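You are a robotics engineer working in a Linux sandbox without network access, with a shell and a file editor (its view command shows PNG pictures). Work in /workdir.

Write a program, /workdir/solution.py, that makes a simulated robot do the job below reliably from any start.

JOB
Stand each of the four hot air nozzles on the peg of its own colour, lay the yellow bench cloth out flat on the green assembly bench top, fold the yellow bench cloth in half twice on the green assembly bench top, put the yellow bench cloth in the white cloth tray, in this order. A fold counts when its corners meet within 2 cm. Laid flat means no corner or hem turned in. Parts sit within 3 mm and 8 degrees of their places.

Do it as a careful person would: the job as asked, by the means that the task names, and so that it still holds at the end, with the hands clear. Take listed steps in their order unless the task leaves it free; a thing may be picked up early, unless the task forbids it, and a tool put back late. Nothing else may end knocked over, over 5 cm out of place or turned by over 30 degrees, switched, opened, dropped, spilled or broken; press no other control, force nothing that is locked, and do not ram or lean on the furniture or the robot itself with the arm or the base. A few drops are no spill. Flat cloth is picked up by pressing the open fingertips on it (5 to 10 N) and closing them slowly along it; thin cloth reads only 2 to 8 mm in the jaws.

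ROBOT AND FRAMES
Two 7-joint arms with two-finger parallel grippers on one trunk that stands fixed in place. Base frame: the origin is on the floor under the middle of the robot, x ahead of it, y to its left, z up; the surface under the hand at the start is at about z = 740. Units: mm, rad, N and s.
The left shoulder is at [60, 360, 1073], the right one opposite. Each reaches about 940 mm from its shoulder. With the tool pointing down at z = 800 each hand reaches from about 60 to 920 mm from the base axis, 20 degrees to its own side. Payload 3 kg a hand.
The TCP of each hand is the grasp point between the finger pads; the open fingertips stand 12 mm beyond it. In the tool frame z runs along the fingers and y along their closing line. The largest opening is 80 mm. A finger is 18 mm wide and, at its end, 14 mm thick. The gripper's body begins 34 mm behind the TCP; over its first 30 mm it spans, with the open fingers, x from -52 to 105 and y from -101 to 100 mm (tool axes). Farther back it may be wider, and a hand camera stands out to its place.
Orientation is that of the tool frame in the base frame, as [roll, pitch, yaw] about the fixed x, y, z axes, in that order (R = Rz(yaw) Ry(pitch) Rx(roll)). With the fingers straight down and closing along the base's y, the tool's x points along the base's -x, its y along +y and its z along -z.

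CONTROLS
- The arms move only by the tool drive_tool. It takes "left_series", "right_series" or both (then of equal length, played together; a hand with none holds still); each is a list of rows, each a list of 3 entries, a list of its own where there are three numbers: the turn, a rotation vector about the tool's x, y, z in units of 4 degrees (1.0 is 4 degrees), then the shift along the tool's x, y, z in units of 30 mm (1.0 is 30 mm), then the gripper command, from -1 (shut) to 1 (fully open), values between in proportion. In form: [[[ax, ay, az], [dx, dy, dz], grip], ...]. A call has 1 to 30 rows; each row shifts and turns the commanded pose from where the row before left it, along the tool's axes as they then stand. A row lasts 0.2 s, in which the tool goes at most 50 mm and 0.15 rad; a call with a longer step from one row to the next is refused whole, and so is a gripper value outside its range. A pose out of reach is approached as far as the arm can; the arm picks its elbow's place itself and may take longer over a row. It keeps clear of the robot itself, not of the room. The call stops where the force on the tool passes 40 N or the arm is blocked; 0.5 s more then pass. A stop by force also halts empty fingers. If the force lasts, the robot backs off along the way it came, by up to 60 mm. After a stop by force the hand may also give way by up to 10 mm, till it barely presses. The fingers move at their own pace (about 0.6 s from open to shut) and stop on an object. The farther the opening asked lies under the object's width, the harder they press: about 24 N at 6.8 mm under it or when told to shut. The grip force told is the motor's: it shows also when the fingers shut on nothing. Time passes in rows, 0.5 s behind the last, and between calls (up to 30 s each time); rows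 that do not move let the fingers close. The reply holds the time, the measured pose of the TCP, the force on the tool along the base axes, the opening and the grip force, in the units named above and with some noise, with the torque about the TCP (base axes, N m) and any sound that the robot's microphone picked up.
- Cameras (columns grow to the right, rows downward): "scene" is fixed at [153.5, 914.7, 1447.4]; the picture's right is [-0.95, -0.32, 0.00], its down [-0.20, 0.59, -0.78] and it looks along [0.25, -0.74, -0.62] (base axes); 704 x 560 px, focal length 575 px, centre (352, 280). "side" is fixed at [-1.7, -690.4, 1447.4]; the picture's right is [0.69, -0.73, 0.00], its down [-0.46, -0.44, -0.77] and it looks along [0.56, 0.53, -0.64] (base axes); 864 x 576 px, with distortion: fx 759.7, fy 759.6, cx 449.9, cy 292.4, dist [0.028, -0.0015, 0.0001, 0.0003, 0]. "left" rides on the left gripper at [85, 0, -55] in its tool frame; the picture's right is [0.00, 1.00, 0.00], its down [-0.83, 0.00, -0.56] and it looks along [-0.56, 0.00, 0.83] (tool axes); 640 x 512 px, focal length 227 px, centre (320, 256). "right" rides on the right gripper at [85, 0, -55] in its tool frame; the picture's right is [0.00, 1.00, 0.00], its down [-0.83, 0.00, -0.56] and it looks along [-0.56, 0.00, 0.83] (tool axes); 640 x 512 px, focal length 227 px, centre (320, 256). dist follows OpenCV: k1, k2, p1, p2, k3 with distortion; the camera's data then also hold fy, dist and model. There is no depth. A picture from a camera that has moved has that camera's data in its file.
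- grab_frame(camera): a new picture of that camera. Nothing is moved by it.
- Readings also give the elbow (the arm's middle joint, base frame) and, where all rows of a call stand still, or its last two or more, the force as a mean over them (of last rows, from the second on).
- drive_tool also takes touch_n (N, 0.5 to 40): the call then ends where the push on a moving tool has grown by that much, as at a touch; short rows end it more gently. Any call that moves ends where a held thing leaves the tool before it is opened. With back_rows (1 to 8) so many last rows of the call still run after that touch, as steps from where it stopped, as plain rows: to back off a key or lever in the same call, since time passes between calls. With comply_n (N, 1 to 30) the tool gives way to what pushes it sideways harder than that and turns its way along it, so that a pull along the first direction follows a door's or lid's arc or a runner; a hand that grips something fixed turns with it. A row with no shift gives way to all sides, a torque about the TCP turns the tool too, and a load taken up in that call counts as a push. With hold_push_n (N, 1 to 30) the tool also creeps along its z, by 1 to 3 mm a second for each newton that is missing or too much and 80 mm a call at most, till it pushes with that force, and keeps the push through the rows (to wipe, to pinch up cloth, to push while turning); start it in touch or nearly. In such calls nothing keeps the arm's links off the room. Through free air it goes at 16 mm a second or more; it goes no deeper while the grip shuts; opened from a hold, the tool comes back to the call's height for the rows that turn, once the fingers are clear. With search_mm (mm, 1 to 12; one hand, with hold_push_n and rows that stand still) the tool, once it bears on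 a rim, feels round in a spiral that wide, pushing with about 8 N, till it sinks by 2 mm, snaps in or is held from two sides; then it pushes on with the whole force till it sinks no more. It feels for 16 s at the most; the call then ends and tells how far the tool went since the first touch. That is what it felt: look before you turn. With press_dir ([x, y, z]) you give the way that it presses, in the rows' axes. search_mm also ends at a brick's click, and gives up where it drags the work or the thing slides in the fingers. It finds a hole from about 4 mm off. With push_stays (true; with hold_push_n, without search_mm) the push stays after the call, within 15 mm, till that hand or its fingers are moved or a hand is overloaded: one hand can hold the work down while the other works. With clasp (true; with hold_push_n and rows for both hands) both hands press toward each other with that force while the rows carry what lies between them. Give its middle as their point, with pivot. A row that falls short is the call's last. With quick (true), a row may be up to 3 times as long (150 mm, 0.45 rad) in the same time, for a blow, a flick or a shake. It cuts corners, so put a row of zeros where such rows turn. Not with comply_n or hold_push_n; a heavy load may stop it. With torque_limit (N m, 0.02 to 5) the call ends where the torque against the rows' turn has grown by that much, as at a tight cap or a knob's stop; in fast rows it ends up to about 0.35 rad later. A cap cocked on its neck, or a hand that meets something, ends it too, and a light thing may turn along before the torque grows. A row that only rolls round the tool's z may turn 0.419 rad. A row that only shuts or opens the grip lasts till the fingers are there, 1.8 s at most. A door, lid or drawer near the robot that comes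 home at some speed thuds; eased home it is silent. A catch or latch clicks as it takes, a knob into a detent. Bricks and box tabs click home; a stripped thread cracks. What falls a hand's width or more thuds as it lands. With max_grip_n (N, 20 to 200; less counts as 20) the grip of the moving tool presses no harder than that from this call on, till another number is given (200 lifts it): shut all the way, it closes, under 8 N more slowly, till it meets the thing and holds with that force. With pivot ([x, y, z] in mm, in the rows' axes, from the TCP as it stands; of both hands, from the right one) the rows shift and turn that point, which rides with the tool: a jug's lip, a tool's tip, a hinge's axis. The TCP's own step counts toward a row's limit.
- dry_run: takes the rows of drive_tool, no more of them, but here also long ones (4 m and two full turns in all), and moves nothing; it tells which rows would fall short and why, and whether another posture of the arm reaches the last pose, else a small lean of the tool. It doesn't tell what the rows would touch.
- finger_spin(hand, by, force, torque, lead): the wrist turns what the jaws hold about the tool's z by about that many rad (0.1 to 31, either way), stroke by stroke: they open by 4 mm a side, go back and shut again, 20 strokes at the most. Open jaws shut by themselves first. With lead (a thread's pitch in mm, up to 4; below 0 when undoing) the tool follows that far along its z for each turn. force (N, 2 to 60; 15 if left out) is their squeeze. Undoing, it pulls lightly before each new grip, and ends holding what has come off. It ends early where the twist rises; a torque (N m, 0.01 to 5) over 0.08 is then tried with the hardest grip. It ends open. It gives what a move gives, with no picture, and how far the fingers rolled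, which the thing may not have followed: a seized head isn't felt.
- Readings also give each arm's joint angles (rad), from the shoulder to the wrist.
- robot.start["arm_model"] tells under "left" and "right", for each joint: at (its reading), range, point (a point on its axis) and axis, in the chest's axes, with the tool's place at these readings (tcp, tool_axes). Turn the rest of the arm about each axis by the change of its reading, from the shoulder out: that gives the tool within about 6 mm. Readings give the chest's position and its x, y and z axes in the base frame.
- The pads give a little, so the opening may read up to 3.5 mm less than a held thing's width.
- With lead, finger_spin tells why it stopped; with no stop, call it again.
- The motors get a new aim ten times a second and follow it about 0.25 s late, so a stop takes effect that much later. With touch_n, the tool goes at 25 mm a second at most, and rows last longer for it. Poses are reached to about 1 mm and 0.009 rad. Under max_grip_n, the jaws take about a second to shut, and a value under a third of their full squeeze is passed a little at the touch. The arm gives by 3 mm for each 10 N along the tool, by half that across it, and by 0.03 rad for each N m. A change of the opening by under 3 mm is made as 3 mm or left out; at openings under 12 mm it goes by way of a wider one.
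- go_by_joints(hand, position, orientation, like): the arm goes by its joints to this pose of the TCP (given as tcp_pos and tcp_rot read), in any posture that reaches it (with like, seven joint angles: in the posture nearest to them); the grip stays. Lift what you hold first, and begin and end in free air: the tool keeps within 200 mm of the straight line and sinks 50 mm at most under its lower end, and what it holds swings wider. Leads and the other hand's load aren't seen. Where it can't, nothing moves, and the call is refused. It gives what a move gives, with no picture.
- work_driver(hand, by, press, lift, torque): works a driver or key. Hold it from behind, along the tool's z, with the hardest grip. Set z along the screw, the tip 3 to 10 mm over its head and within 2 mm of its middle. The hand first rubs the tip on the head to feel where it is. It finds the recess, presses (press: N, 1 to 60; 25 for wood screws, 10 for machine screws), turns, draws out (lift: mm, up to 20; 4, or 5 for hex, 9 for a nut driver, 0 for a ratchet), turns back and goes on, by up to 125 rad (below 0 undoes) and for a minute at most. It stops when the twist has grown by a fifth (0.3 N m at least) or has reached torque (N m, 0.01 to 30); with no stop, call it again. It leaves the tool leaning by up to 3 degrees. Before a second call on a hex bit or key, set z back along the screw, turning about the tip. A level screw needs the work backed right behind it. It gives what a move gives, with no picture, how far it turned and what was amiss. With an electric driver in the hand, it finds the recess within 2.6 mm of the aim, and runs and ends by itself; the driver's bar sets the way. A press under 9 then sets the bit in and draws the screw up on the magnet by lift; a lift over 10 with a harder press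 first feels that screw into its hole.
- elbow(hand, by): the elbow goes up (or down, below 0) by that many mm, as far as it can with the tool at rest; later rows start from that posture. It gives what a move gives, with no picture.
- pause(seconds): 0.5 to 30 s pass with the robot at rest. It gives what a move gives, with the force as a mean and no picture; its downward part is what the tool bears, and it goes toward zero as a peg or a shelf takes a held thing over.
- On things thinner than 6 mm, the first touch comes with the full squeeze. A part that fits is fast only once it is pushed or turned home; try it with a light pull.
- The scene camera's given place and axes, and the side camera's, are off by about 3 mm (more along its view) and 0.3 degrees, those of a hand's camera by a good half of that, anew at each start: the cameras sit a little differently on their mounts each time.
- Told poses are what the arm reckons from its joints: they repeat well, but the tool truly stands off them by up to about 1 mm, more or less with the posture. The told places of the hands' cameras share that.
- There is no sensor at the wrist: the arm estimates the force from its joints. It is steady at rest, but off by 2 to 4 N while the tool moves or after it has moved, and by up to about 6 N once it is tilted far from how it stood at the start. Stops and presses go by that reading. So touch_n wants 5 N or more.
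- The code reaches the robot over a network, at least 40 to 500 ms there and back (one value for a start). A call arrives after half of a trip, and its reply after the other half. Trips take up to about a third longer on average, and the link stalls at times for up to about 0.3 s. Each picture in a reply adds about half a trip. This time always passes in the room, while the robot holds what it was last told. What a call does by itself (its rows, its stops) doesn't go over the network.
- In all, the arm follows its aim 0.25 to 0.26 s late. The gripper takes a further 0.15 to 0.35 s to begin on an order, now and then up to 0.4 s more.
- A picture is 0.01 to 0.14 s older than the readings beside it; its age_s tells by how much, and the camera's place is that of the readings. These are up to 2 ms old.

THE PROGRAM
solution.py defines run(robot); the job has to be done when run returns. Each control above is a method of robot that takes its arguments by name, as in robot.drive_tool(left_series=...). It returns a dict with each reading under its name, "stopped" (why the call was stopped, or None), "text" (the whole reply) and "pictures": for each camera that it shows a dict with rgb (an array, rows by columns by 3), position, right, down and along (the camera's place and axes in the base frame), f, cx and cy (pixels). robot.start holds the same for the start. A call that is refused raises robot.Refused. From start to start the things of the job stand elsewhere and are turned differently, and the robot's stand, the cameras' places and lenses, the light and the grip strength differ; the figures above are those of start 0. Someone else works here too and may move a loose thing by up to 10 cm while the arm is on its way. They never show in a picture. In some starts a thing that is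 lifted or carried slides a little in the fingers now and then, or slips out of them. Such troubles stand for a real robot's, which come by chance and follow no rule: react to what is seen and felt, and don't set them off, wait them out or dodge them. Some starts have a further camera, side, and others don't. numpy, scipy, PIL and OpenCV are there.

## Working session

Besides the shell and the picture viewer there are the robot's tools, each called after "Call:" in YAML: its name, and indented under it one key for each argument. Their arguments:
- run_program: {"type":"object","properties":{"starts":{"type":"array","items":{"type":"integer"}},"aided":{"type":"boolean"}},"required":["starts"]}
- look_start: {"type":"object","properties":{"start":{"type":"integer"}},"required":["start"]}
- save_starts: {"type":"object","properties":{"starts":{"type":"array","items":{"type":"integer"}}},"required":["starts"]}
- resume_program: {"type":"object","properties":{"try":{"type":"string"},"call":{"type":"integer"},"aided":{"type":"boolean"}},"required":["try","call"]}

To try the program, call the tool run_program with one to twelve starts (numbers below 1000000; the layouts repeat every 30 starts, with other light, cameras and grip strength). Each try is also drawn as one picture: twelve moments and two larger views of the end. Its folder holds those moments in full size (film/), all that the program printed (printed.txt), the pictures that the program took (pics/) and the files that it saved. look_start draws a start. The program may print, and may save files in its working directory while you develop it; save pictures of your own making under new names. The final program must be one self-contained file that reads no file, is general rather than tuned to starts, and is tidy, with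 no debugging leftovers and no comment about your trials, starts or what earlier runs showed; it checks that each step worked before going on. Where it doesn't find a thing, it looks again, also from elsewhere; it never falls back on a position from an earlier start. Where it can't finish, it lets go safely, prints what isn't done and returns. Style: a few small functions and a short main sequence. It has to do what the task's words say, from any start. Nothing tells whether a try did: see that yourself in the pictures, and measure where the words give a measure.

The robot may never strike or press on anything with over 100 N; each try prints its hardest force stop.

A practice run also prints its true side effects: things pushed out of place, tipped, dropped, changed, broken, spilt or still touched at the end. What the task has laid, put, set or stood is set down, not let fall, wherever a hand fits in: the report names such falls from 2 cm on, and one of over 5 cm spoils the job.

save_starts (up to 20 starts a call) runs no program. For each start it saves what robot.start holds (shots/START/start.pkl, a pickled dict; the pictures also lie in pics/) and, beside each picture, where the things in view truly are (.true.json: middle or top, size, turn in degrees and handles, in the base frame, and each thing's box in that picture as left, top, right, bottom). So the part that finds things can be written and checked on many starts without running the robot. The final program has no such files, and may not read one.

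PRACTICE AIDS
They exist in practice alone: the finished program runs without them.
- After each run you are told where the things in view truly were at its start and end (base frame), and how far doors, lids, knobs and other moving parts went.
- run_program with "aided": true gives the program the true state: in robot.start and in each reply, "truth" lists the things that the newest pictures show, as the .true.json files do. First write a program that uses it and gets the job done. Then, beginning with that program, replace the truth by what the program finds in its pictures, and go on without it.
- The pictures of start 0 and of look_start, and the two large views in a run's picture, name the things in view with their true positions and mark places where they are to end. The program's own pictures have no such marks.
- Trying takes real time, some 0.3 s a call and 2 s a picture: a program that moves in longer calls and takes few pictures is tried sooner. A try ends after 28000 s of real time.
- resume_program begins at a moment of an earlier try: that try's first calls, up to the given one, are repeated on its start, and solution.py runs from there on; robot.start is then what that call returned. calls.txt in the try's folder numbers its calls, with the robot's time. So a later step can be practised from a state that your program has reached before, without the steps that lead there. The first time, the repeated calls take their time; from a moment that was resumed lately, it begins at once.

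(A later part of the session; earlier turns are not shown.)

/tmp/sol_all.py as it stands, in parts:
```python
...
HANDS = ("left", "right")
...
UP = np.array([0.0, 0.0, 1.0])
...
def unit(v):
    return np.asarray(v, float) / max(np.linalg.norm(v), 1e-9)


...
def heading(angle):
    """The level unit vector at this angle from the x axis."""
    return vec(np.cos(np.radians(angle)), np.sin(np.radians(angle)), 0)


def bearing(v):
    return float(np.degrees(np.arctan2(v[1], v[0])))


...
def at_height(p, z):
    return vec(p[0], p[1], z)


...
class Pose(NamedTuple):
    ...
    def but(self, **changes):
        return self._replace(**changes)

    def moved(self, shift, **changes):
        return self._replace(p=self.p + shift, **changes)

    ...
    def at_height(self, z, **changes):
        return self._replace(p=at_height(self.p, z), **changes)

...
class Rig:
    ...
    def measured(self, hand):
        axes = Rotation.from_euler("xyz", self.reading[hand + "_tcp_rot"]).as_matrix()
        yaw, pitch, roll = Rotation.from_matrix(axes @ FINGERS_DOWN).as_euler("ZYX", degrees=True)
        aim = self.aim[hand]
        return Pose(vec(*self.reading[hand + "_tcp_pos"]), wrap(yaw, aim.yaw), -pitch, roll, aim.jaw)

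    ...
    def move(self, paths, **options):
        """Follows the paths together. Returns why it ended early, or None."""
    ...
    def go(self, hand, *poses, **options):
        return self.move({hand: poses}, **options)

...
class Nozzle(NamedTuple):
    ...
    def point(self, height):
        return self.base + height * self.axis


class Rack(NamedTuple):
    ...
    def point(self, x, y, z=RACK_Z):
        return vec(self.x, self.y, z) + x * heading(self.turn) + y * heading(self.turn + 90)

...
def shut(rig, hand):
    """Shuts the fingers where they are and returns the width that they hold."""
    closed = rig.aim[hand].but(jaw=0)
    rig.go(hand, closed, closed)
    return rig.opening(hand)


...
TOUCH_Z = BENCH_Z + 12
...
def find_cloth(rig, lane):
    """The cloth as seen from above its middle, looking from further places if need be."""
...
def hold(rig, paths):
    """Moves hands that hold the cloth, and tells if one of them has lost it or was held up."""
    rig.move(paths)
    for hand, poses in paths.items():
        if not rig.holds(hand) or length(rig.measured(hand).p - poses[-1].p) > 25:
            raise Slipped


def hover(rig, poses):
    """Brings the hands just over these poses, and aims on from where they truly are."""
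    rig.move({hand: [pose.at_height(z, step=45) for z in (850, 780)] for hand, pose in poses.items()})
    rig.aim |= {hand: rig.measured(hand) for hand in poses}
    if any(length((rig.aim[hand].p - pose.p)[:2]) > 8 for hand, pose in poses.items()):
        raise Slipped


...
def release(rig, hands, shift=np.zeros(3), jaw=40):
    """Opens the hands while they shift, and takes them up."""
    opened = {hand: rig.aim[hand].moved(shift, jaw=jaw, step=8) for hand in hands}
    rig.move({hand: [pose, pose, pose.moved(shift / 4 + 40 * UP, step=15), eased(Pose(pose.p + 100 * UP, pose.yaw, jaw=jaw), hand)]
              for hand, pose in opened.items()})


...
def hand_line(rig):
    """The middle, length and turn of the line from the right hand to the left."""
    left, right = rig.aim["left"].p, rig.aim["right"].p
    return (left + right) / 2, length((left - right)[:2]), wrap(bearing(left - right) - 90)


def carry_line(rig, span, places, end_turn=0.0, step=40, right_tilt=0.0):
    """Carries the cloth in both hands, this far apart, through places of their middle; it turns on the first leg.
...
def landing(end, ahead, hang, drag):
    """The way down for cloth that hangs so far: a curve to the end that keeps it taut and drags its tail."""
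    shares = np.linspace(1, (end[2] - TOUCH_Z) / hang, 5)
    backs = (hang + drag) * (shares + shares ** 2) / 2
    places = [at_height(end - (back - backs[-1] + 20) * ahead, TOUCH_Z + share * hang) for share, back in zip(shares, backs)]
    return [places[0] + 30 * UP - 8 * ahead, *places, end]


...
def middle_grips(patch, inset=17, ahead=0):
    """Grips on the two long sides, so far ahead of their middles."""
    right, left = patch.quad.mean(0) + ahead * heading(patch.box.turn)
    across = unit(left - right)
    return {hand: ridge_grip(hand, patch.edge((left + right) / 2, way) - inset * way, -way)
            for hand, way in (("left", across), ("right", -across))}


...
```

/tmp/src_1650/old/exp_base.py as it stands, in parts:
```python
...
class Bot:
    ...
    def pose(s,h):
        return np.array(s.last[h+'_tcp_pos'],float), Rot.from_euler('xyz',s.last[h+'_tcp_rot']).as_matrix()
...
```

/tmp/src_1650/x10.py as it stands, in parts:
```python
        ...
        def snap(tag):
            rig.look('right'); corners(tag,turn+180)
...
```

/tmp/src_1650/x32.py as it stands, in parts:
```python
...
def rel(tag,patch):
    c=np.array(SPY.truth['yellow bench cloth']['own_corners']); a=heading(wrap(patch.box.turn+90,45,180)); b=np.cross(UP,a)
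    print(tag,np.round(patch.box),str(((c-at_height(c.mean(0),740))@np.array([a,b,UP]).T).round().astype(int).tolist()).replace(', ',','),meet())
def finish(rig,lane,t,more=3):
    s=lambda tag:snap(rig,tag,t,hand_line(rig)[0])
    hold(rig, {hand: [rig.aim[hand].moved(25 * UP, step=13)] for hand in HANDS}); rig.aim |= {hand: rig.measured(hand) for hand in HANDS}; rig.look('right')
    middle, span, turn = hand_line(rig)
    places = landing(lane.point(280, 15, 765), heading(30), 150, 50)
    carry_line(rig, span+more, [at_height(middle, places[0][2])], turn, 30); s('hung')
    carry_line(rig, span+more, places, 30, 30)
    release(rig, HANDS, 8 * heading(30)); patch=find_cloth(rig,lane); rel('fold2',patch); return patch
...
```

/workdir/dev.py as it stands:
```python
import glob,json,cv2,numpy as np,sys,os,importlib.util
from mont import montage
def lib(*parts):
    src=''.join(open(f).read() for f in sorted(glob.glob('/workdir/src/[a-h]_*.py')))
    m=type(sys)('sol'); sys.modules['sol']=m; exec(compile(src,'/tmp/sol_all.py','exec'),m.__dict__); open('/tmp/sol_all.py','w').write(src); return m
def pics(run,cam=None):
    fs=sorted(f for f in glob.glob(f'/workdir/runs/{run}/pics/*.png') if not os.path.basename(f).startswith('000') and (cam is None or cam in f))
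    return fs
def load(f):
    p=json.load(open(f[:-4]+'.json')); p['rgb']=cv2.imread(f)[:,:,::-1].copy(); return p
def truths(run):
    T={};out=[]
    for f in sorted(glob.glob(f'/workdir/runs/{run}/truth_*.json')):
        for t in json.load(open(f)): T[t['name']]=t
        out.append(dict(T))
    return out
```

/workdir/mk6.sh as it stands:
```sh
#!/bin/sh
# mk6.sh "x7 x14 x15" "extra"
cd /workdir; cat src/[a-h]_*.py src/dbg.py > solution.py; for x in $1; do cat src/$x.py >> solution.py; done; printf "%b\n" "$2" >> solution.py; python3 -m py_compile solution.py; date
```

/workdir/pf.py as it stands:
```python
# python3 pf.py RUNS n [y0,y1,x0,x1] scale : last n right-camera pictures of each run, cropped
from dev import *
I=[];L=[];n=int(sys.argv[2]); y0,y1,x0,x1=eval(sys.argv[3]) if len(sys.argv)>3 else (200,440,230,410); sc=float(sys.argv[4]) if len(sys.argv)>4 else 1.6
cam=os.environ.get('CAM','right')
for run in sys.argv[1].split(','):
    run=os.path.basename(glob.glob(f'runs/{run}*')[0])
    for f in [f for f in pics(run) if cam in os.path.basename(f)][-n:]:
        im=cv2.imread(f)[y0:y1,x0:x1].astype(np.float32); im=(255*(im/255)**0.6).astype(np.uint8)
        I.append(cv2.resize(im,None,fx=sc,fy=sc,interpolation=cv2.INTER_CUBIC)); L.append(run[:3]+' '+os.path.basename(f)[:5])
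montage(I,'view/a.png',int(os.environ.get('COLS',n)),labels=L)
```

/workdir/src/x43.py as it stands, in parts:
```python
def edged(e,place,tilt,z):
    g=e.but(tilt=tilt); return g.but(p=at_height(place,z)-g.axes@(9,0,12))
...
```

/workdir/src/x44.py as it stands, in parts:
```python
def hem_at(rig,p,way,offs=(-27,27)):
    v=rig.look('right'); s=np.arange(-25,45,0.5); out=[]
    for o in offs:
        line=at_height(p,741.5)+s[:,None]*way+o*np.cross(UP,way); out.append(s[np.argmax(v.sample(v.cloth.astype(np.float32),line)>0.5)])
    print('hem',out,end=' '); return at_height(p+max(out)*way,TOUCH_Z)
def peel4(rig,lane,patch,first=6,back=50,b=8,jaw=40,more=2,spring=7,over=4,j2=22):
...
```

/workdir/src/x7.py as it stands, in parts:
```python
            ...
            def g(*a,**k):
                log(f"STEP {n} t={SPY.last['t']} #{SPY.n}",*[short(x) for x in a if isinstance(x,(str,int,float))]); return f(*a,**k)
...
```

View /workdir/view/a.png

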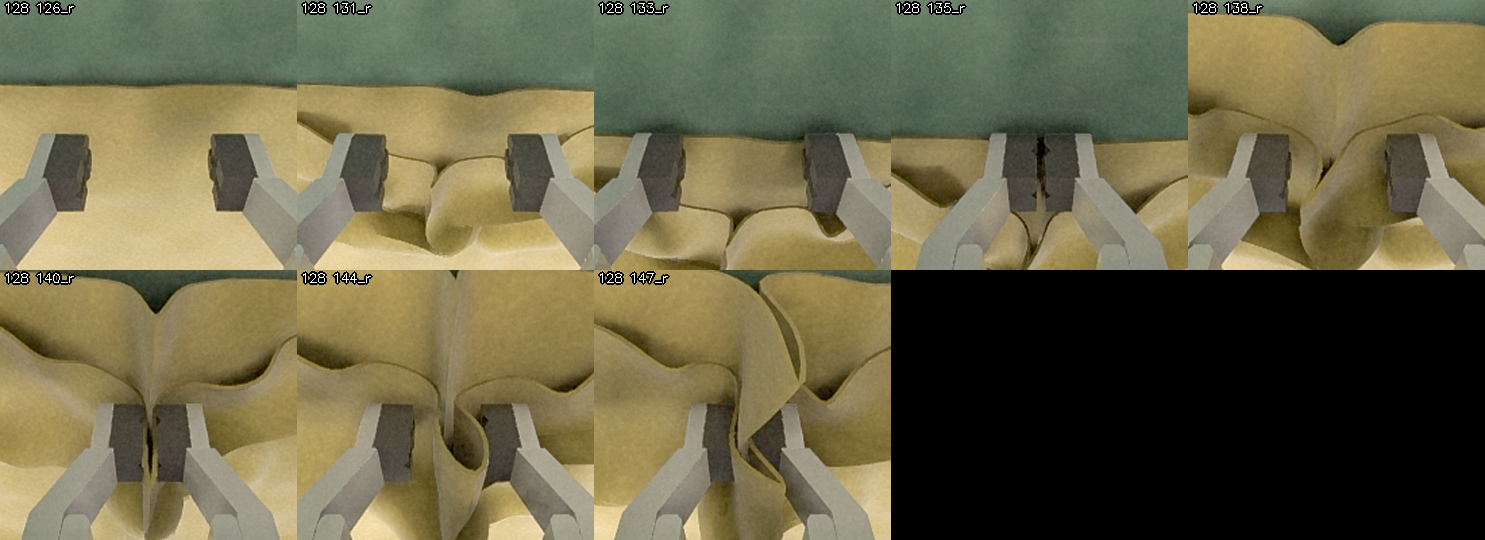

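```bash
cd /workdir && cat >> src/x44.py <<'EOF'
def peel5(rig,lane,patch,first=6,back=40,b=8,jaw=40,more=2,j2=14,deep=5,end=6,dpush=5):
    l=middle_grips(patch,12)['left'].pose.but(jaw=jaw); e=middle_grips(patch,0)['right'].pose.but(jaw=jaw); way=unit(l.p-e.p); t=bearing(way)-90; m=(l.p+e.p)/2
    s=lambda tag:snap(rig,tag,t,m)
    hover(rig,{'left':l,'right':e.moved(first*way)}); rig.go('left',l.at_height(760,step=8),touch_n=12); shut(rig,'left')
    e0=hem_at(rig,e.p,way); r=e.but(p=e0+first*way)
    rig.go('right',r.at_height(760,step=8),touch_n=12)
    shut(rig,'right')
    q=r.moved(back*way,jaw=0,step=12).at_height(759)
    rig.go('right',r.at_height(770,jaw=0,step=8),q.at_height(770),q,*[q.but(jaw=26)]*2,q.at_height(780,jaw=26),e.but(p=e0+8*way).at_height(780))
    e1=hem_at(rig,e.p,way); g=e.but(p=e1+(b-9)*way)
    rig.go('right',g.at_height(759,step=8)); s('at'); shut(rig,'right'); s('lower')
    a=g.at_height(757,jaw=0); q=e.but(p=e0+(back+deep)*way,jaw=j2,step=14)
    rig.go('right',a,*[a.but(jaw=j2)]*2,a.at_height(766,jaw=j2),q.at_height(766),q.at_height(760)); s('again')
    a=rig.aim['right']; z=a.moved((end-back-deep)*way,step=6); rig.go('right',*[a]*4,z,z,hold_push_n=dpush); s('dragged'); print(rig.reading['left_force'],rig.reading['right_force'])
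    rig.go('right',*[rig.aim['right'].but(jaw=0)]*3,hold_push_n=dpush); s('got')
    return finish(rig,lane,t,more)
EOF
sed -i "s/print('hem',out,end=' ')/print('hem',*out,end=' ')/" src/x44.py
rm -rf lock/*; ./mk6.sh "x7 x21 x32 x44" "V=[(peel5,dict())]"
```

```text
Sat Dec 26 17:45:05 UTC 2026
```

Call:
resume_program:
  try: "088_start3"
  call: 94
  aided: true

```text
start 3: the program ran to its end; ended at 291 s after 27 calls; force stops 0; side effects: none; picture: runs/129_start3/film.png
truly, at the start (base frame, mm): fine nozzle middle [532.0, -395.0, 769.0], turned 90.0 degrees; small nozzle middle [430.0, -433.0, 751.0], turned 159.0 degrees; medium nozzle middle [526.0, -256.0, 769.0], turned -178.0 degrees; wide nozzle middle [398.0, -306.0, 752.0], turned 128.0 degrees; yellow bench cloth middle [518.0, 77.0, 763.0], its own corners [[576.0, 89.0, 741.0], [587.0, 11.0, 757.0], [440.0, 18.0, 742.0], [519.0, 198.0, 741.0]], 16% lying open; green assembly bench top top [700.0, 60.0, 740.0], turned -90.0 degrees; white cloth tray top [596.0, 397.0, 744.0], turned 88.0 degrees; nozzle rack middle [585.0, -300.0, 760.0], turned -90.0 degrees; nozzle panel middle [535.0, -300.0, 744.0], turned -90.0 degrees; cloth tray middle [596.0, 397.0, 755.0], turned -92.0 degrees
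truly, at the end (base frame, mm): fine nozzle middle [532.0, -395.0, 769.0], turned 90.0 degrees; small nozzle middle [430.0, -433.0, 751.0], turned 159.0 degrees; medium nozzle middle [526.0, -256.0, 769.0], turned -178.0 degrees; wide nozzle middle [398.0, -306.0, 752.0], turned 128.0 degrees; yellow bench cloth middle [563.0, 61.0, 749.0], its own corners [[491.0, 12.0, 749.0], [507.0, 112.0, 741.0], [603.0, -81.0, 741.0], [583.0, -73.0, 743.0]], 33% lying open; green assembly bench top top [700.0, 60.0, 740.0], turned -90.0 degrees; white cloth tray top [596.0, 397.0, 744.0], turned 88.0 degrees; nozzle panel middle [535.0, -300.0, 744.0], turned -90.0 degrees; nozzle rack middle [585.0, -300.0, 760.0], turned -90.0 degrees
peel5 {}
hem 6.5 5.5 hem 9.0 9.5 at [[-143,-85,2],[150,-82,4],[120,-91,5],[-108,-90,6]] 3.0 40.2
lower [[-128,-95,1],[134,-90,3],[114,-96,5],[-103,-95,4]] 3.0 2.7
again [[-128,-95,1],[134,-89,3],[113,-95,4],[-103,-94,4]] 3.0 13.8
dragged [[-129,-94,2],[137,-88,3],[123,-94,7],[-113,-96,6]] 3.0 13.8
[0.9, -0.4, 5.3] [-1.6, 3.8, 5.1]
got [[-129,-94,1],[137,-88,3],[120,-97,6],[-114,-95,6]] 3.0 1.9
hung [[-62,-3,1],[73,44,6],[16,-96,56],[10,-83,51]] 3.0 1.9
fold2 [272. 191. -61.] [[-39,44,9],[23,123,1],[14,-92,1],[1,-75,3]] meet [22, 102, 125, 146, 200, 216]
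```

```bash
cd /workdir && CAM=right COLS=5 python3 pf.py 129 10 220,420,210,430 1.35
```

```text
(no output)
```

View /workdir/view/a.png

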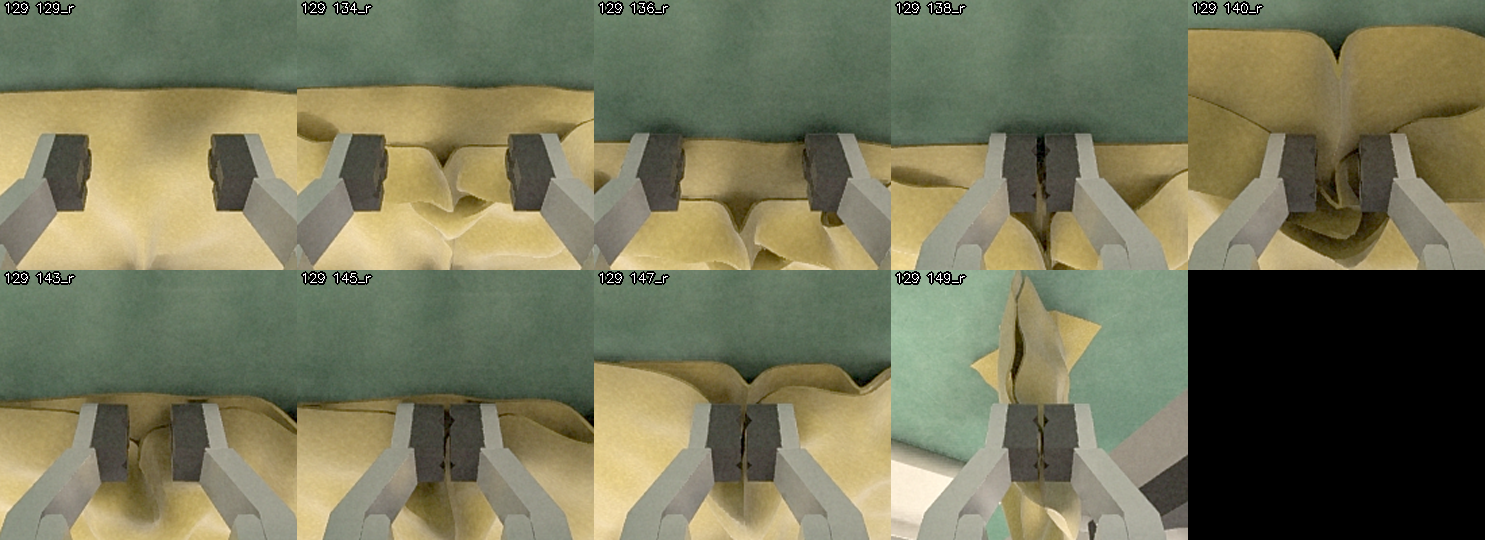

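```bash
cd /workdir && rm -rf lock/*; ./mk6.sh "x7 x21 x32 x44" "V=[(peel5,dict(j2=36,deep=0,end=4))]"
```

```text
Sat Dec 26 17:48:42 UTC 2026
```

Call:
resume_program:
  try: "088_start3"
  call: 94
  aided: true

```text
start 3: the program ran to its end; ended at 287 s after 27 calls; force stops 0; side effects: none; picture: runs/130_start3/film.png
truly, at the start (base frame, mm): fine nozzle middle [532.0, -395.0, 769.0], turned 90.0 degrees; small nozzle middle [430.0, -433.0, 751.0], turned 159.0 degrees; medium nozzle middle [526.0, -256.0, 769.0], turned -178.0 degrees; wide nozzle middle [398.0, -306.0, 752.0], turned 128.0 degrees; yellow bench cloth middle [518.0, 77.0, 763.0], its own corners [[576.0, 89.0, 741.0], [587.0, 11.0, 757.0], [440.0, 18.0, 742.0], [519.0, 198.0, 741.0]], 16% lying open; green assembly bench top top [700.0, 60.0, 740.0], turned -90.0 degrees; white cloth tray top [596.0, 397.0, 744.0], turned 88.0 degrees; nozzle rack middle [585.0, -300.0, 760.0], turned -90.0 degrees; nozzle panel middle [535.0, -300.0, 744.0], turned -90.0 degrees; cloth tray middle [596.0, 397.0, 755.0], turned -92.0 degrees
truly, at the end (base frame, mm): fine nozzle middle [532.0, -395.0, 769.0], turned 90.0 degrees; small nozzle middle [430.0, -433.0, 751.0], turned 159.0 degrees; medium nozzle middle [526.0, -256.0, 769.0], turned -178.0 degrees; wide nozzle middle [398.0, -306.0, 752.0], turned 128.0 degrees; yellow bench cloth middle [563.0, 60.0, 749.0], its own corners [[492.0, -21.0, 757.0], [513.0, 91.0, 741.0], [608.0, -83.0, 741.0], [584.0, -69.0, 745.0]], 33% lying open; green assembly bench top top [700.0, 60.0, 740.0], turned -90.0 degrees; white cloth tray top [596.0, 397.0, 744.0], turned 88.0 degrees; nozzle panel middle [535.0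, -300.0, 744.0], turned -90.0 degrees; nozzle rack middle [585.0, -300.0, 760.0], turned -90.0 degrees
peel5 {'j2': 36, 'deep': 0, 'end': 4}
hem 6.5 5.5 hem 9.0 9.5 at [[-143,-85,2],[150,-82,4],[120,-91,5],[-108,-90,6]] 3.0 40.2
lower [[-128,-95,1],[133,-89,3],[115,-96,5],[-103,-95,4]] 3.0 2.7
again [[-128,-93,1],[140,-85,3],[122,-92,6],[-93,-89,3]] 3.0 35.6
dragged [[-130,-93,1],[143,-85,3],[131,-92,7],[-97,-90,5]] 3.0 35.6
[0.7, -1.2, 5.2] [-1.3, 3.9, 4.6]
got [[-130,-93,1],[143,-85,4],[117,-100,7],[-98,-91,5]] 3.0 2.2
hung [[-59,-18,2],[83,31,5],[0,-103,60],[-6,-88,52]] 3.0 2.2
fold2 [267. 207. -58.] [[-49,30,17],[28,114,1],[17,-84,1],[4,-60,5]] meet [28, 104, 115, 132, 175, 198]
```

```bash
cd /workdir && CAM=right COLS=5 python3 pf.py 130 5 220,420,210,430 1.35
```

```text
(no output)
```

View /workdir/view/a.png

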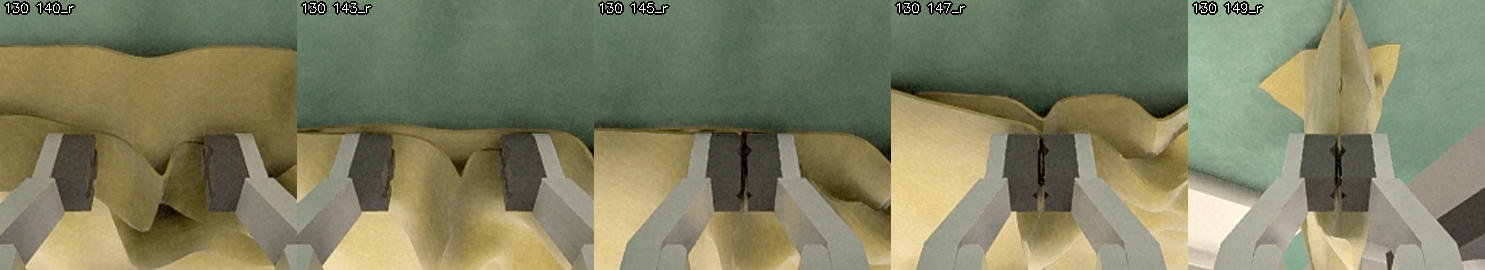

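```bash
cd /workdir && cat >> src/x44.py <<'EOF'
def peel6(rig,lane,patch,first=6,back=62,b=10,jaw=40,more=2,spring=5,over=3,j2=24,zr=764):
    l=middle_grips(patch,12)['left'].pose.but(jaw=jaw); e=middle_grips(patch,0)['right'].pose.but(jaw=jaw); way=unit(l.p-e.p); t=bearing(way)-90; m=(l.p+e.p)/2
    l=edged(l,l.p-6*way,0,740).at_height(TOUCH_Z) if 0 else l
    s=lambda tag:snap(rig,tag,t,m)
    hover(rig,{'left':l,'right':e.moved(first*way)}); rig.go('left',l.at_height(760,step=8),touch_n=12); shut(rig,'left')
    rig.go('left',rig.aim['left'].moved(8*UP),rig.aim['left'].moved(8*UP,tilt=15))
    e0=hem_at(rig,e.p,way); r=e.but(p=e0+first*way)
    rig.go('right',r.at_height(760,step=8),touch_n=12)
    shut(rig,'right')
    q=r.moved(back*way,jaw=0,step=14).at_height(761)
    rig.go('right',r.at_height(770,jaw=0,step=8),q.at_height(770),q,*[q.but(jaw=26)]*2,q.at_height(782,jaw=26),e.but(p=e0+8*way).at_height(780))
    e1=hem_at(rig,e.p,way); g=e.but(p=e1+(b-9)*way)
    rig.go('right',g.at_height(759,step=8)); s('at'); shut(rig,'right')
    a=g.at_height(759,jaw=0); q=q.moved(-spring*way)
    rig.go('right',a,*[a.but(jaw=22)]*2,a.at_height(786,jaw=22,step=14),q.at_height(786,jaw=32,step=25),q.at_height(zr,jaw=32,step=8)); s('again')
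    q=q.at_height(zr); rig.go('right',q,q,q.at_height(776)); s('up')
    rig.go('right',r.moved(-over*way,jaw=0,step=12).at_height(776)); s('fore'); print(rig.reading['left_force'],rig.reading['right_force'])
    g=e.but(p=e1+6*way,jaw=j2)
    a=rig.aim['right'].at_height(768); rig.go('right',a,*[a.but(jaw=j2)]*2,g.at_height(757,step=5)); s('over')
    rig.go('right',*[rig.aim['right'].but(jaw=0)]*3); s('got')
    return finish(rig,lane,t,more)
EOF
rm -rf lock/*; ./mk6.sh "x7 x21 x32 x44" "V=[(peel6,dict())]"
```

```text
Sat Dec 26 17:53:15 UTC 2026
```

Call:
resume_program:
  try: "088_start3"
  call: 94
  aided: true

```text
start 3: the program ran to its end; ended at 276 s after 23 calls; force stops 0; side effects: bench cloth is still touched; picture: runs/131_start3/film.png
truly, at the start (base frame, mm): fine nozzle middle [532.0, -395.0, 769.0], turned 90.0 degrees; small nozzle middle [430.0, -433.0, 751.0], turned 159.0 degrees; medium nozzle middle [526.0, -256.0, 769.0], turned -178.0 degrees; wide nozzle middle [398.0, -306.0, 752.0], turned 128.0 degrees; yellow bench cloth middle [518.0, 77.0, 763.0], its own corners [[576.0, 89.0, 741.0], [587.0, 11.0, 757.0], [440.0, 18.0, 742.0], [519.0, 198.0, 741.0]], 16% lying open; green assembly bench top top [700.0, 60.0, 740.0], turned -90.0 degrees; white cloth tray top [596.0, 397.0, 744.0], turned 88.0 degrees; nozzle rack middle [585.0, -300.0, 760.0], turned -90.0 degrees; nozzle panel middle [535.0, -300.0, 744.0], turned -90.0 degrees; cloth tray middle [596.0, 397.0, 755.0], turned -92.0 degrees
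truly, at the end (base frame, mm): fine nozzle middle [532.0, -395.0, 769.0], turned 90.0 degrees; small nozzle middle [430.0, -433.0, 751.0], turned 159.0 degrees; medium nozzle middle [526.0, -256.0, 769.0], turned -178.0 degrees; wide nozzle middle [398.0, -306.0, 752.0], turned 128.0 degrees; yellow bench cloth middle [569.0, 6.0, 750.0], its own corners [[507.0, -148.0, 743.0], [732.0, -14.0, 744.0], [698.0, -34.0, 748.0], [539.0, -121.0, 744.0]], 43% lying open; green assembly bench top top [700.0, 60.0, 740.0], turned -90.0 degrees; white cloth tray top [596.0, 397.0, 744.0], turned 88.0 degrees; nozzle rack middle [585.0, -300.0, 760.0], turned -90.0 degrees; nozzle panel middle [535.0, -300.0, 744.0], turned -90.0 degrees; cloth tray middle [596.0, 397.0, 755.0], turned -92.0 degrees
peel6 {}
hem 6.0 7.0 hem 7.0 6.5 at [[-143,-87,2],[148,-90,5],[110,-93,6],[-102,-88,5]] 1.9 39.7
again [[-130,-96,1],[131,-101,4],[100,-101,7],[-95,-93,6]] 1.9 32.4
up [[-130,-96,3],[124,-105,4],[88,-107,5],[-85,-91,6]] 1.9 3.0
fore [[-136,-133,3],[135,-131,4],[97,-133,8],[-98,-127,4]] 0.0 3.0
[-0.5, -1.2, 1.9] [-0.7, 1.5, 0.1]
over [[-136,-133,3],[135,-131,4],[97,-133,8],[-98,-127,5]] 0.0 24.0
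got [[-136,-133,3],[136,-131,4],[95,-133,8],[-98,-127,4]] 0.0 3.0
hand: [rig.aim[hand].moved(25 * UP, step=13)] for hand in HANDS}); rig.aim |= {hand: rig.measured(hand) for hand in HANDS}; rig.look('right')
    ~~~~^^^^^^^^^^^^^^^^^^^^^^^^^^^^^^^^^^^^^^^^^^^^^^^^^^^^^^^^^^^^^^^^^^^^^^^^
  File "solution.py", line 938, in hold
    raise Slipped
<run_path>.Slipped
```

```bash
cd /workdir && CAM=right COLS=5 python3 pf.py 131 10 200,420,210,430 1.35
```

```text
(no output)
```

View /workdir/view/a.png

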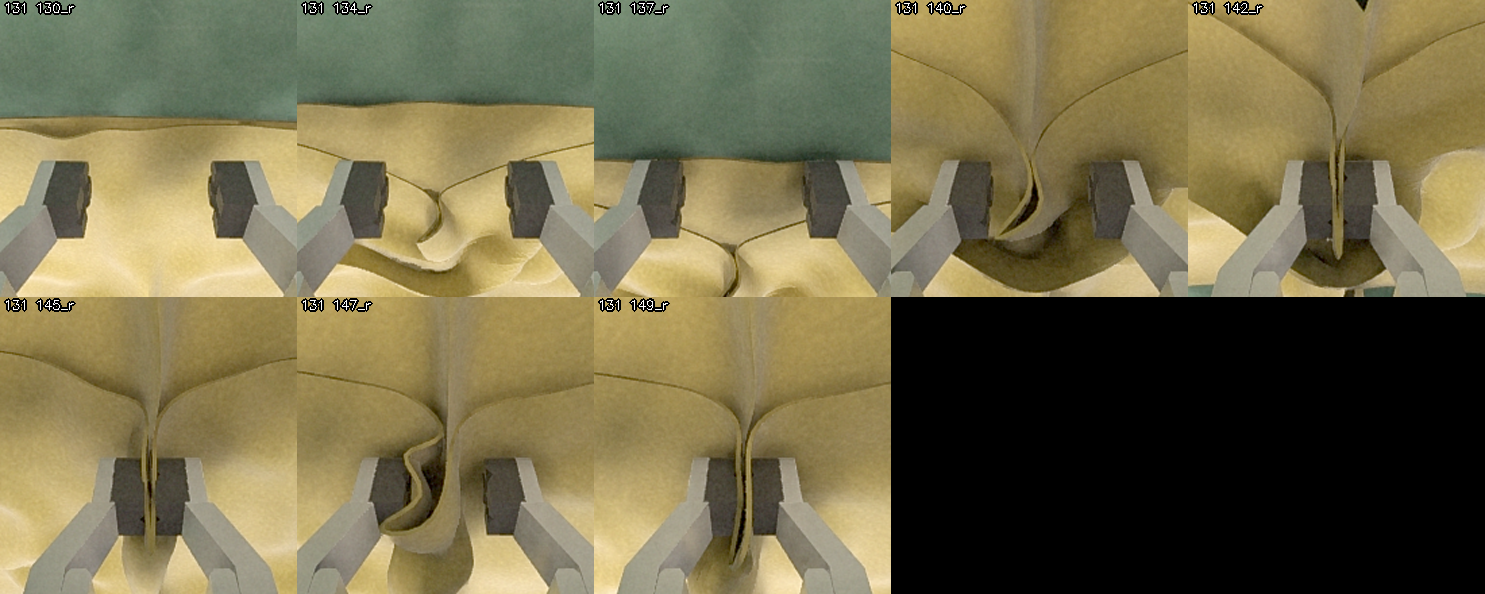

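```bash
cd /workdir && cat >> src/x44.py <<'EOF'
def peel7(rig,lane,patch,first=4,back=36,b=7,jaw=40,more=0,slope=35):
    l=middle_grips(patch,12)['left'].pose.but(jaw=jaw); e=middle_grips(patch,0)['right'].pose.but(jaw=jaw); way=unit(l.p-e.p); t=bearing(way)-90; m=(l.p+e.p)/2
    s=lambda tag:snap(rig,tag,t,m)
    hover(rig,{'left':l,'right':e.moved(first*way)})
    e0=hem_at(rig,e.p,way); r=e.but(p=e0+first*way)
    rig.go('right',r.at_height(760,step=8),touch_n=12)
    shut(rig,'right')
    q=r.moved(back*way,jaw=0,step=14).at_height(760)
    rig.go('right',r.at_height(770,jaw=0,step=8),q.at_height(770),q,*[q.but(jaw=26)]*2,q.at_height(782,jaw=26),e.but(p=e0+8*way).at_height(780))
    e1=hem_at(rig,e.p,way); g=e.but(p=e1+(b-9)*way)
    rig.move({'left':[l.at_height(760,step=8)],'right':[g.at_height(759,step=8)]}); s('at'); shut(rig,'right'); shut(rig,'left'); s('both')
    hold(rig, {hand: [rig.aim[hand].moved(25 * UP, step=13)] for hand in HANDS}); rig.aim |= {hand: rig.measured(hand) for hand in HANDS}
    middle, span, turn = hand_line(rig); s('25')
    carry_line(rig, span+more, [at_height(middle, 930)], turn, 30); s('hung')
    L,R=rig.aim['left'],rig.aim['right']; c,n=np.cos(np.radians(slope)),np.sin(np.radians(slope)); d=(span+more)*(1-c)/2
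    hold(rig,{'left':[L.moved((span+more)*n*UP-d*way,step=25)],'right':[R.moved(d*way,step=25)]}); s('slope')
    A={h:rig.aim[h] for h in HANDS}
    hold(rig,{h:[A[h].moved(k*UP) for k in (22,0,22,0,22,0)] for h in HANDS}); s('shaken')
    hold(rig,{'left':[L.but(step=25)],'right':[R.but(step=25)]}); s('level')
    places = landing(lane.point(280, 15, 765), heading(30), 150, 50)
    carry_line(rig, span+more, places, 30, 30)
    release(rig, HANDS, 8 * heading(30)); patch=find_cloth(rig,lane); rel('fold2',patch)
EOF
rm -rf lock/*; ./mk6.sh "x7 x21 x32 x44" "V=[(peel7,dict())]"
```

```text
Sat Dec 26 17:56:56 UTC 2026
```

Call:
resume_program:
  try: "088_start3"
  call: 94
  aided: true

```text
start 3: the program ran to its end; ended at 277 s after 26 calls; force stops 0; side effects: none; picture: runs/132_start3/film.png
truly, at the start (base frame, mm): fine nozzle middle [532.0, -395.0, 769.0], turned 90.0 degrees; small nozzle middle [430.0, -433.0, 751.0], turned 159.0 degrees; medium nozzle middle [526.0, -256.0, 769.0], turned -178.0 degrees; wide nozzle middle [398.0, -306.0, 752.0], turned 128.0 degrees; yellow bench cloth middle [518.0, 77.0, 763.0], its own corners [[576.0, 89.0, 741.0], [587.0, 11.0, 757.0], [440.0, 18.0, 742.0], [519.0, 198.0, 741.0]], 16% lying open; green assembly bench top top [700.0, 60.0, 740.0], turned -90.0 degrees; white cloth tray top [596.0, 397.0, 744.0], turned 88.0 degrees; nozzle rack middle [585.0, -300.0, 760.0], turned -90.0 degrees; nozzle panel middle [535.0, -300.0, 744.0], turned -90.0 degrees; cloth tray middle [596.0, 397.0, 755.0], turned -92.0 degrees
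truly, at the end (base frame, mm): fine nozzle middle [532.0, -395.0, 769.0], turned 90.0 degrees; small nozzle middle [430.0, -433.0, 751.0], turned 159.0 degrees; medium nozzle middle [526.0, -256.0, 769.0], turned -178.0 degrees; wide nozzle middle [398.0, -306.0, 752.0], turned 128.0 degrees; yellow bench cloth middle [596.0, 43.0, 747.0], its own corners [[584.0, -83.0, 749.0], [587.0, -83.0, 741.0], [588.0, -72.0, 741.0], [568.0, -68.0, 746.0]], 25% lying open; green assembly bench top top [700.0, 60.0, 740.0], turned -90.0 degrees; white cloth tray top [596.0, 397.0, 744.0], turned 88.0 degrees; nozzle panel middle [535.0, -300.0, 744.0], turned -90.0 degrees; nozzle rack middle [585.0, -300.0, 760.0], turned -90.0 degrees
peel7 {}
hem 3.5 3.5 hem 6.0 7.5 at [[-144,-91,1],[147,-96,4],[118,-108,9],[-118,-98,5]] 39.7 40.0
both [[-129,-95,1],[131,-100,4],[113,-105,6],[-112,-97,3]] 1.9 2.7
25 [[-129,-95,2],[128,-97,4],[109,-103,7],[-112,-97,4]] 1.9 2.7
hung [[-10,-89,43],[14,-94,44],[31,-82,55],[-13,-76,52]] 1.9 2.7
slope [[-6,-14,66],[11,-8,64],[21,25,87],[-28,30,85]] 1.9 2.7
shaken [[-6,-13,66],[3,-8,63],[14,25,87],[-27,30,86]] 1.9 2.7
level [[-1,-96,43],[7,-98,44],[17,-83,46],[-13,-78,46]] 1.9 2.7
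fold2 [213. 158. -62.] [[-1,-7,9],[2,-8,1],[8,1,1],[-8,14,6]] meet [9, 11, 14, 21, 22, 25]
```

```bash
cd /workdir && CAM=right COLS=4 python3 pf.py 132 8 180,460,190,450 1.35
```

```text
(no output)
```

View /workdir/view/a.png

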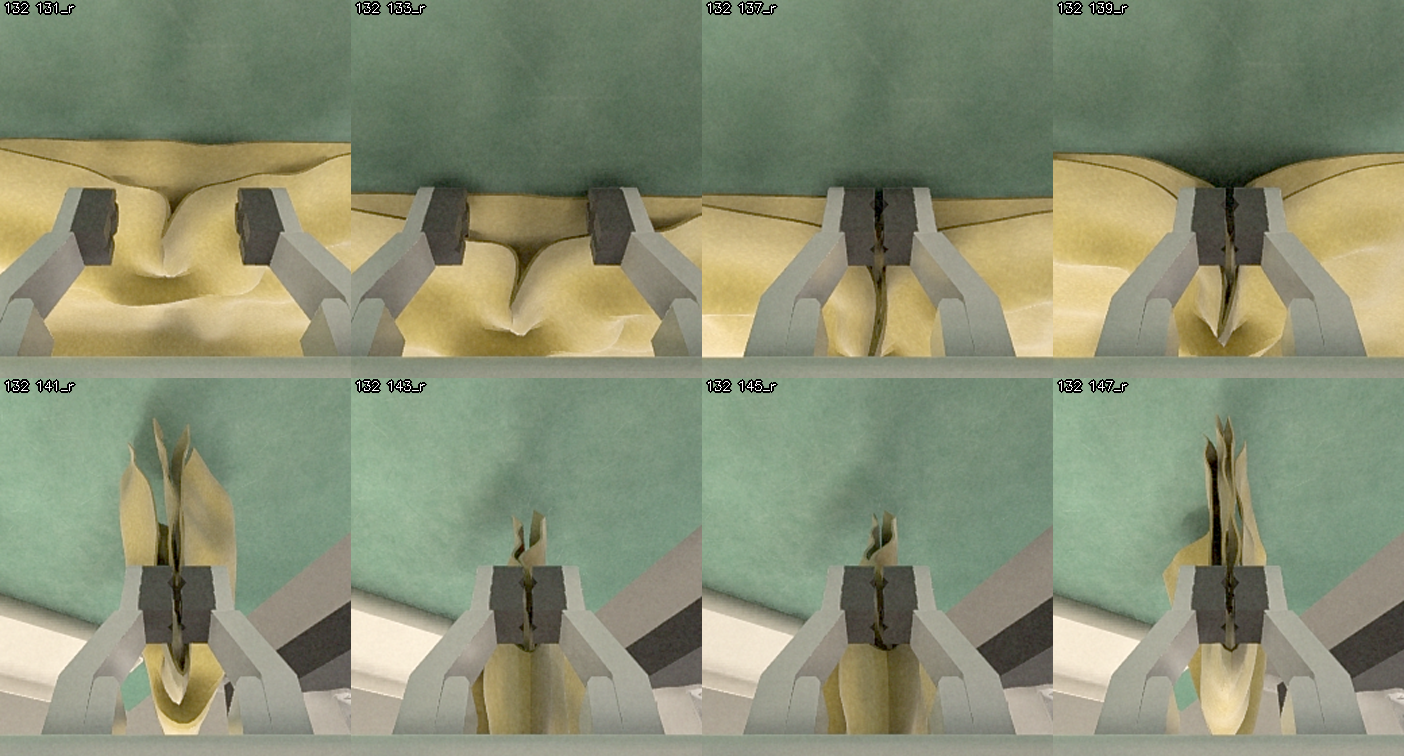

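```bash
cd /workdir && ls runs/132_start3/ runs/132_start3/film | head -30; python3 - <<'EOF'
import cv2,glob,numpy as np
f=sorted(glob.glob('/workdir/runs/132_start3/pics/*left.png'))[-1]
a=cv2.imread(f); print(f,a.shape)
film=cv2.imread('/workdir/runs/132_start3/film.png'); print(film.shape)
a=cv2.resize(a[120:400,170:470],None,fx=2.6,fy=2.6,interpolation=cv2.INTER_CUBIC)
cv2.imwrite('/workdir/view/a.png',a)
EOF
```

```text
runs/132_start3/:
calls.txt
film
film.png
log.txt
pics
printed.txt
solution.py
truth_002.json
truth_006.json
truth_008.json
truth_011.json
truth_013.json
truth_015.json
truth_017.json
truth_019.json
truth_021.json
truth_026.json

runs/132_start3/film:
00_230s.png
01_230s.png
02_243s.png
03_243s.png
04_243s.png
05_257s.png
06_257s.png
07_271s.png
08_271s.png
09_271s.png
/workdir/runs/132_start3/pics/153_left.png (512, 640, 3)
(1000, 1280, 3)
```

View /workdir/view/a.png

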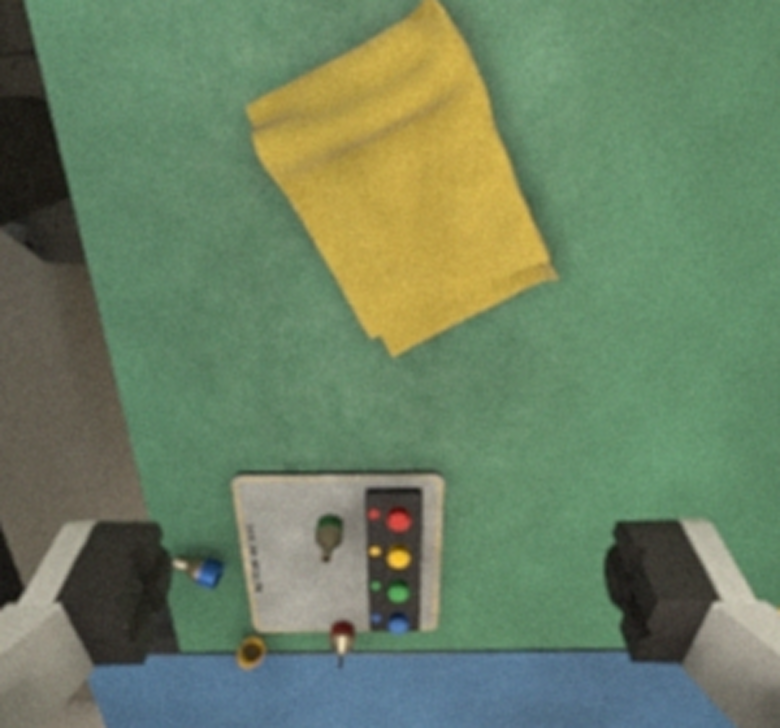

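```bash
cd /workdir && cat >> src/x44.py <<'EOF'
def peel8(rig,lane,patch,first=6,back=66,b=10,jaw=40,more=2,spring=3,over=8,j2=24,zr=772,zf=782):
    l=middle_grips(patch,12)['left'].pose.but(jaw=jaw); e=middle_grips(patch,0)['right'].pose.but(jaw=jaw); way=unit(l.p-e.p); t=bearing(way)-90; m=(l.p+e.p)/2
    s=lambda tag:snap(rig,tag,t,m)
    rig.go('left',l.at_height(900).moved(90*way)); hover(rig,{'right':e.moved(first*way)})
    e0=hem_at(rig,e.p,way); r=e.but(p=e0+first*way)
    rig.go('right',r.at_height(760,step=8),touch_n=12)
    shut(rig,'right')
    q=r.moved(back*way,jaw=0,step=14).at_height(768)
    rig.go('right',r.at_height(772,jaw=0,step=8),q.at_height(772),q,*[q.but(jaw=26)]*2,q.at_height(792,jaw=26,step=14),e.but(p=e0+8*way).at_height(785))
    e1=hem_at(rig,e.p,way); g=e.but(p=e1+(b-9)*way)
    rig.go('right',g.at_height(759,step=8)); shut(rig,'right')
    a=g.at_height(759,jaw=0); q=q.moved(-spring*way)
    rig.go('right',a,*[a.but(jaw=20)]*2,a.at_height(792,jaw=20,step=14),q.at_height(792,jaw=40,step=25),q.at_height(zr,jaw=40,step=8)); s('again')
    q=q.at_height(zr); rig.go('right',q,q,q,q.at_height(zf)); s('up')
    rig.go('right',r.moved(-over*way,jaw=0,step=12).at_height(zf)); s('fore')
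    e2=hem_at(rig,e.p,way); g=e.but(p=e2+8*way,jaw=j2)
    a=rig.aim['right'].at_height(770); rig.go('right',a,*[a.but(jaw=j2)]*2,g.at_height(757,step=5)); s('over')
    rig.go('right',*[rig.aim['right'].but(jaw=0)]*3); s('got')
    l=l.moved(e2-e1); hover(rig,{'left':l}); rig.go('left',l.at_height(760,step=8)); shut(rig,'left')
    return finish(rig,lane,t,more)
EOF
rm -rf lock/*; ./mk6.sh "x7 x21 x32 x44" "V=[(peel8,dict())]"
```

```text
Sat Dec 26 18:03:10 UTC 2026
```

Call:
resume_program:
  try: "088_start3"
  call: 94
  aided: true

```text
start 3: the program ran to its end; ended at 284 s after 24 calls; force stops 0; side effects: bench cloth is still touched; picture: runs/133_start3/film.png
truly, at the start (base frame, mm): fine nozzle middle [532.0, -395.0, 769.0], turned 90.0 degrees; small nozzle middle [430.0, -433.0, 751.0], turned 159.0 degrees; medium nozzle middle [526.0, -256.0, 769.0], turned -178.0 degrees; wide nozzle middle [398.0, -306.0, 752.0], turned 128.0 degrees; yellow bench cloth middle [518.0, 77.0, 763.0], its own corners [[576.0, 89.0, 741.0], [587.0, 11.0, 757.0], [440.0, 18.0, 742.0], [519.0, 198.0, 741.0]], 16% lying open; green assembly bench top top [700.0, 60.0, 740.0], turned -90.0 degrees; white cloth tray top [596.0, 397.0, 744.0], turned 88.0 degrees; nozzle rack middle [585.0, -300.0, 760.0], turned -90.0 degrees; nozzle panel middle [535.0, -300.0, 744.0], turned -90.0 degrees; cloth tray middle [596.0, 397.0, 755.0], turned -92.0 degrees
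truly, at the end (base frame, mm): fine nozzle middle [532.0, -395.0, 769.0], turned 90.0 degrees; small nozzle middle [430.0, -433.0, 751.0], turned 159.0 degrees; medium nozzle middle [526.0, -256.0, 769.0], turned -178.0 degrees; wide nozzle middle [398.0, -306.0, 752.0], turned 128.0 degrees; yellow bench cloth middle [558.0, 31.0, 748.0], its own corners [[497.0, -110.0, 741.0], [712.0, 9.0, 744.0], [697.0, -39.0, 744.0], [543.0, -79.0, 742.0]], 45% lying open; green assembly bench top top [700.0, 60.0, 740.0], turned -90.0 degrees; white cloth tray top [596.0, 397.0, 744.0], turned 88.0 degrees; nozzle rack middle [585.0, -300.0, 760.0], turned -90.0 degrees; nozzle panel middle [535.0, -300.0, 744.0], turned -90.0 degrees; cloth tray middle [596.0, 397.0, 755.0], turned -92.0 degrees
peel8 {}
hem 3.0 3.5 hem 6.0 8.0 again [[-128,-99,2],[132,-104,5],[87,-104,9],[-82,-93,3]] 39.7 39.7
up [[-128,-99,2],[132,-104,5],[81,-103,8],[-83,-92,3]] 39.7 2.7
fore [[-128,-99,2],[132,-104,4],[104,-136,5],[-79,-94,3]] 39.7 2.7
hem -21.5 6.0 over [[-128,-99,2],[132,-104,4],[103,-136,5],[-75,-98,3]] 39.7 23.5
got [[-128,-99,2],[129,-105,4],[94,-137,6],[-74,-97,5]] 39.7 6.2
hand: [rig.aim[hand].moved(25 * UP, step=13)] for hand in HANDS}); rig.aim |= {hand: rig.measured(hand) for hand in HANDS}; rig.look('right')
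    ~~~~^^^^^^^^^^^^^^^^^^^^^^^^^^^^^^^^^^^^^^^^^^^^^^^^^^^^^^^^^^^^^^^^^^^^^^^^
  File "solution.py", line 938, in hold
    raise Slipped
<run_path>.Slipped
```

```bash
cd /workdir && CAM=right COLS=5 python3 pf.py 133 10 200,420,210,430 1.35
```

```text
(no output)
```

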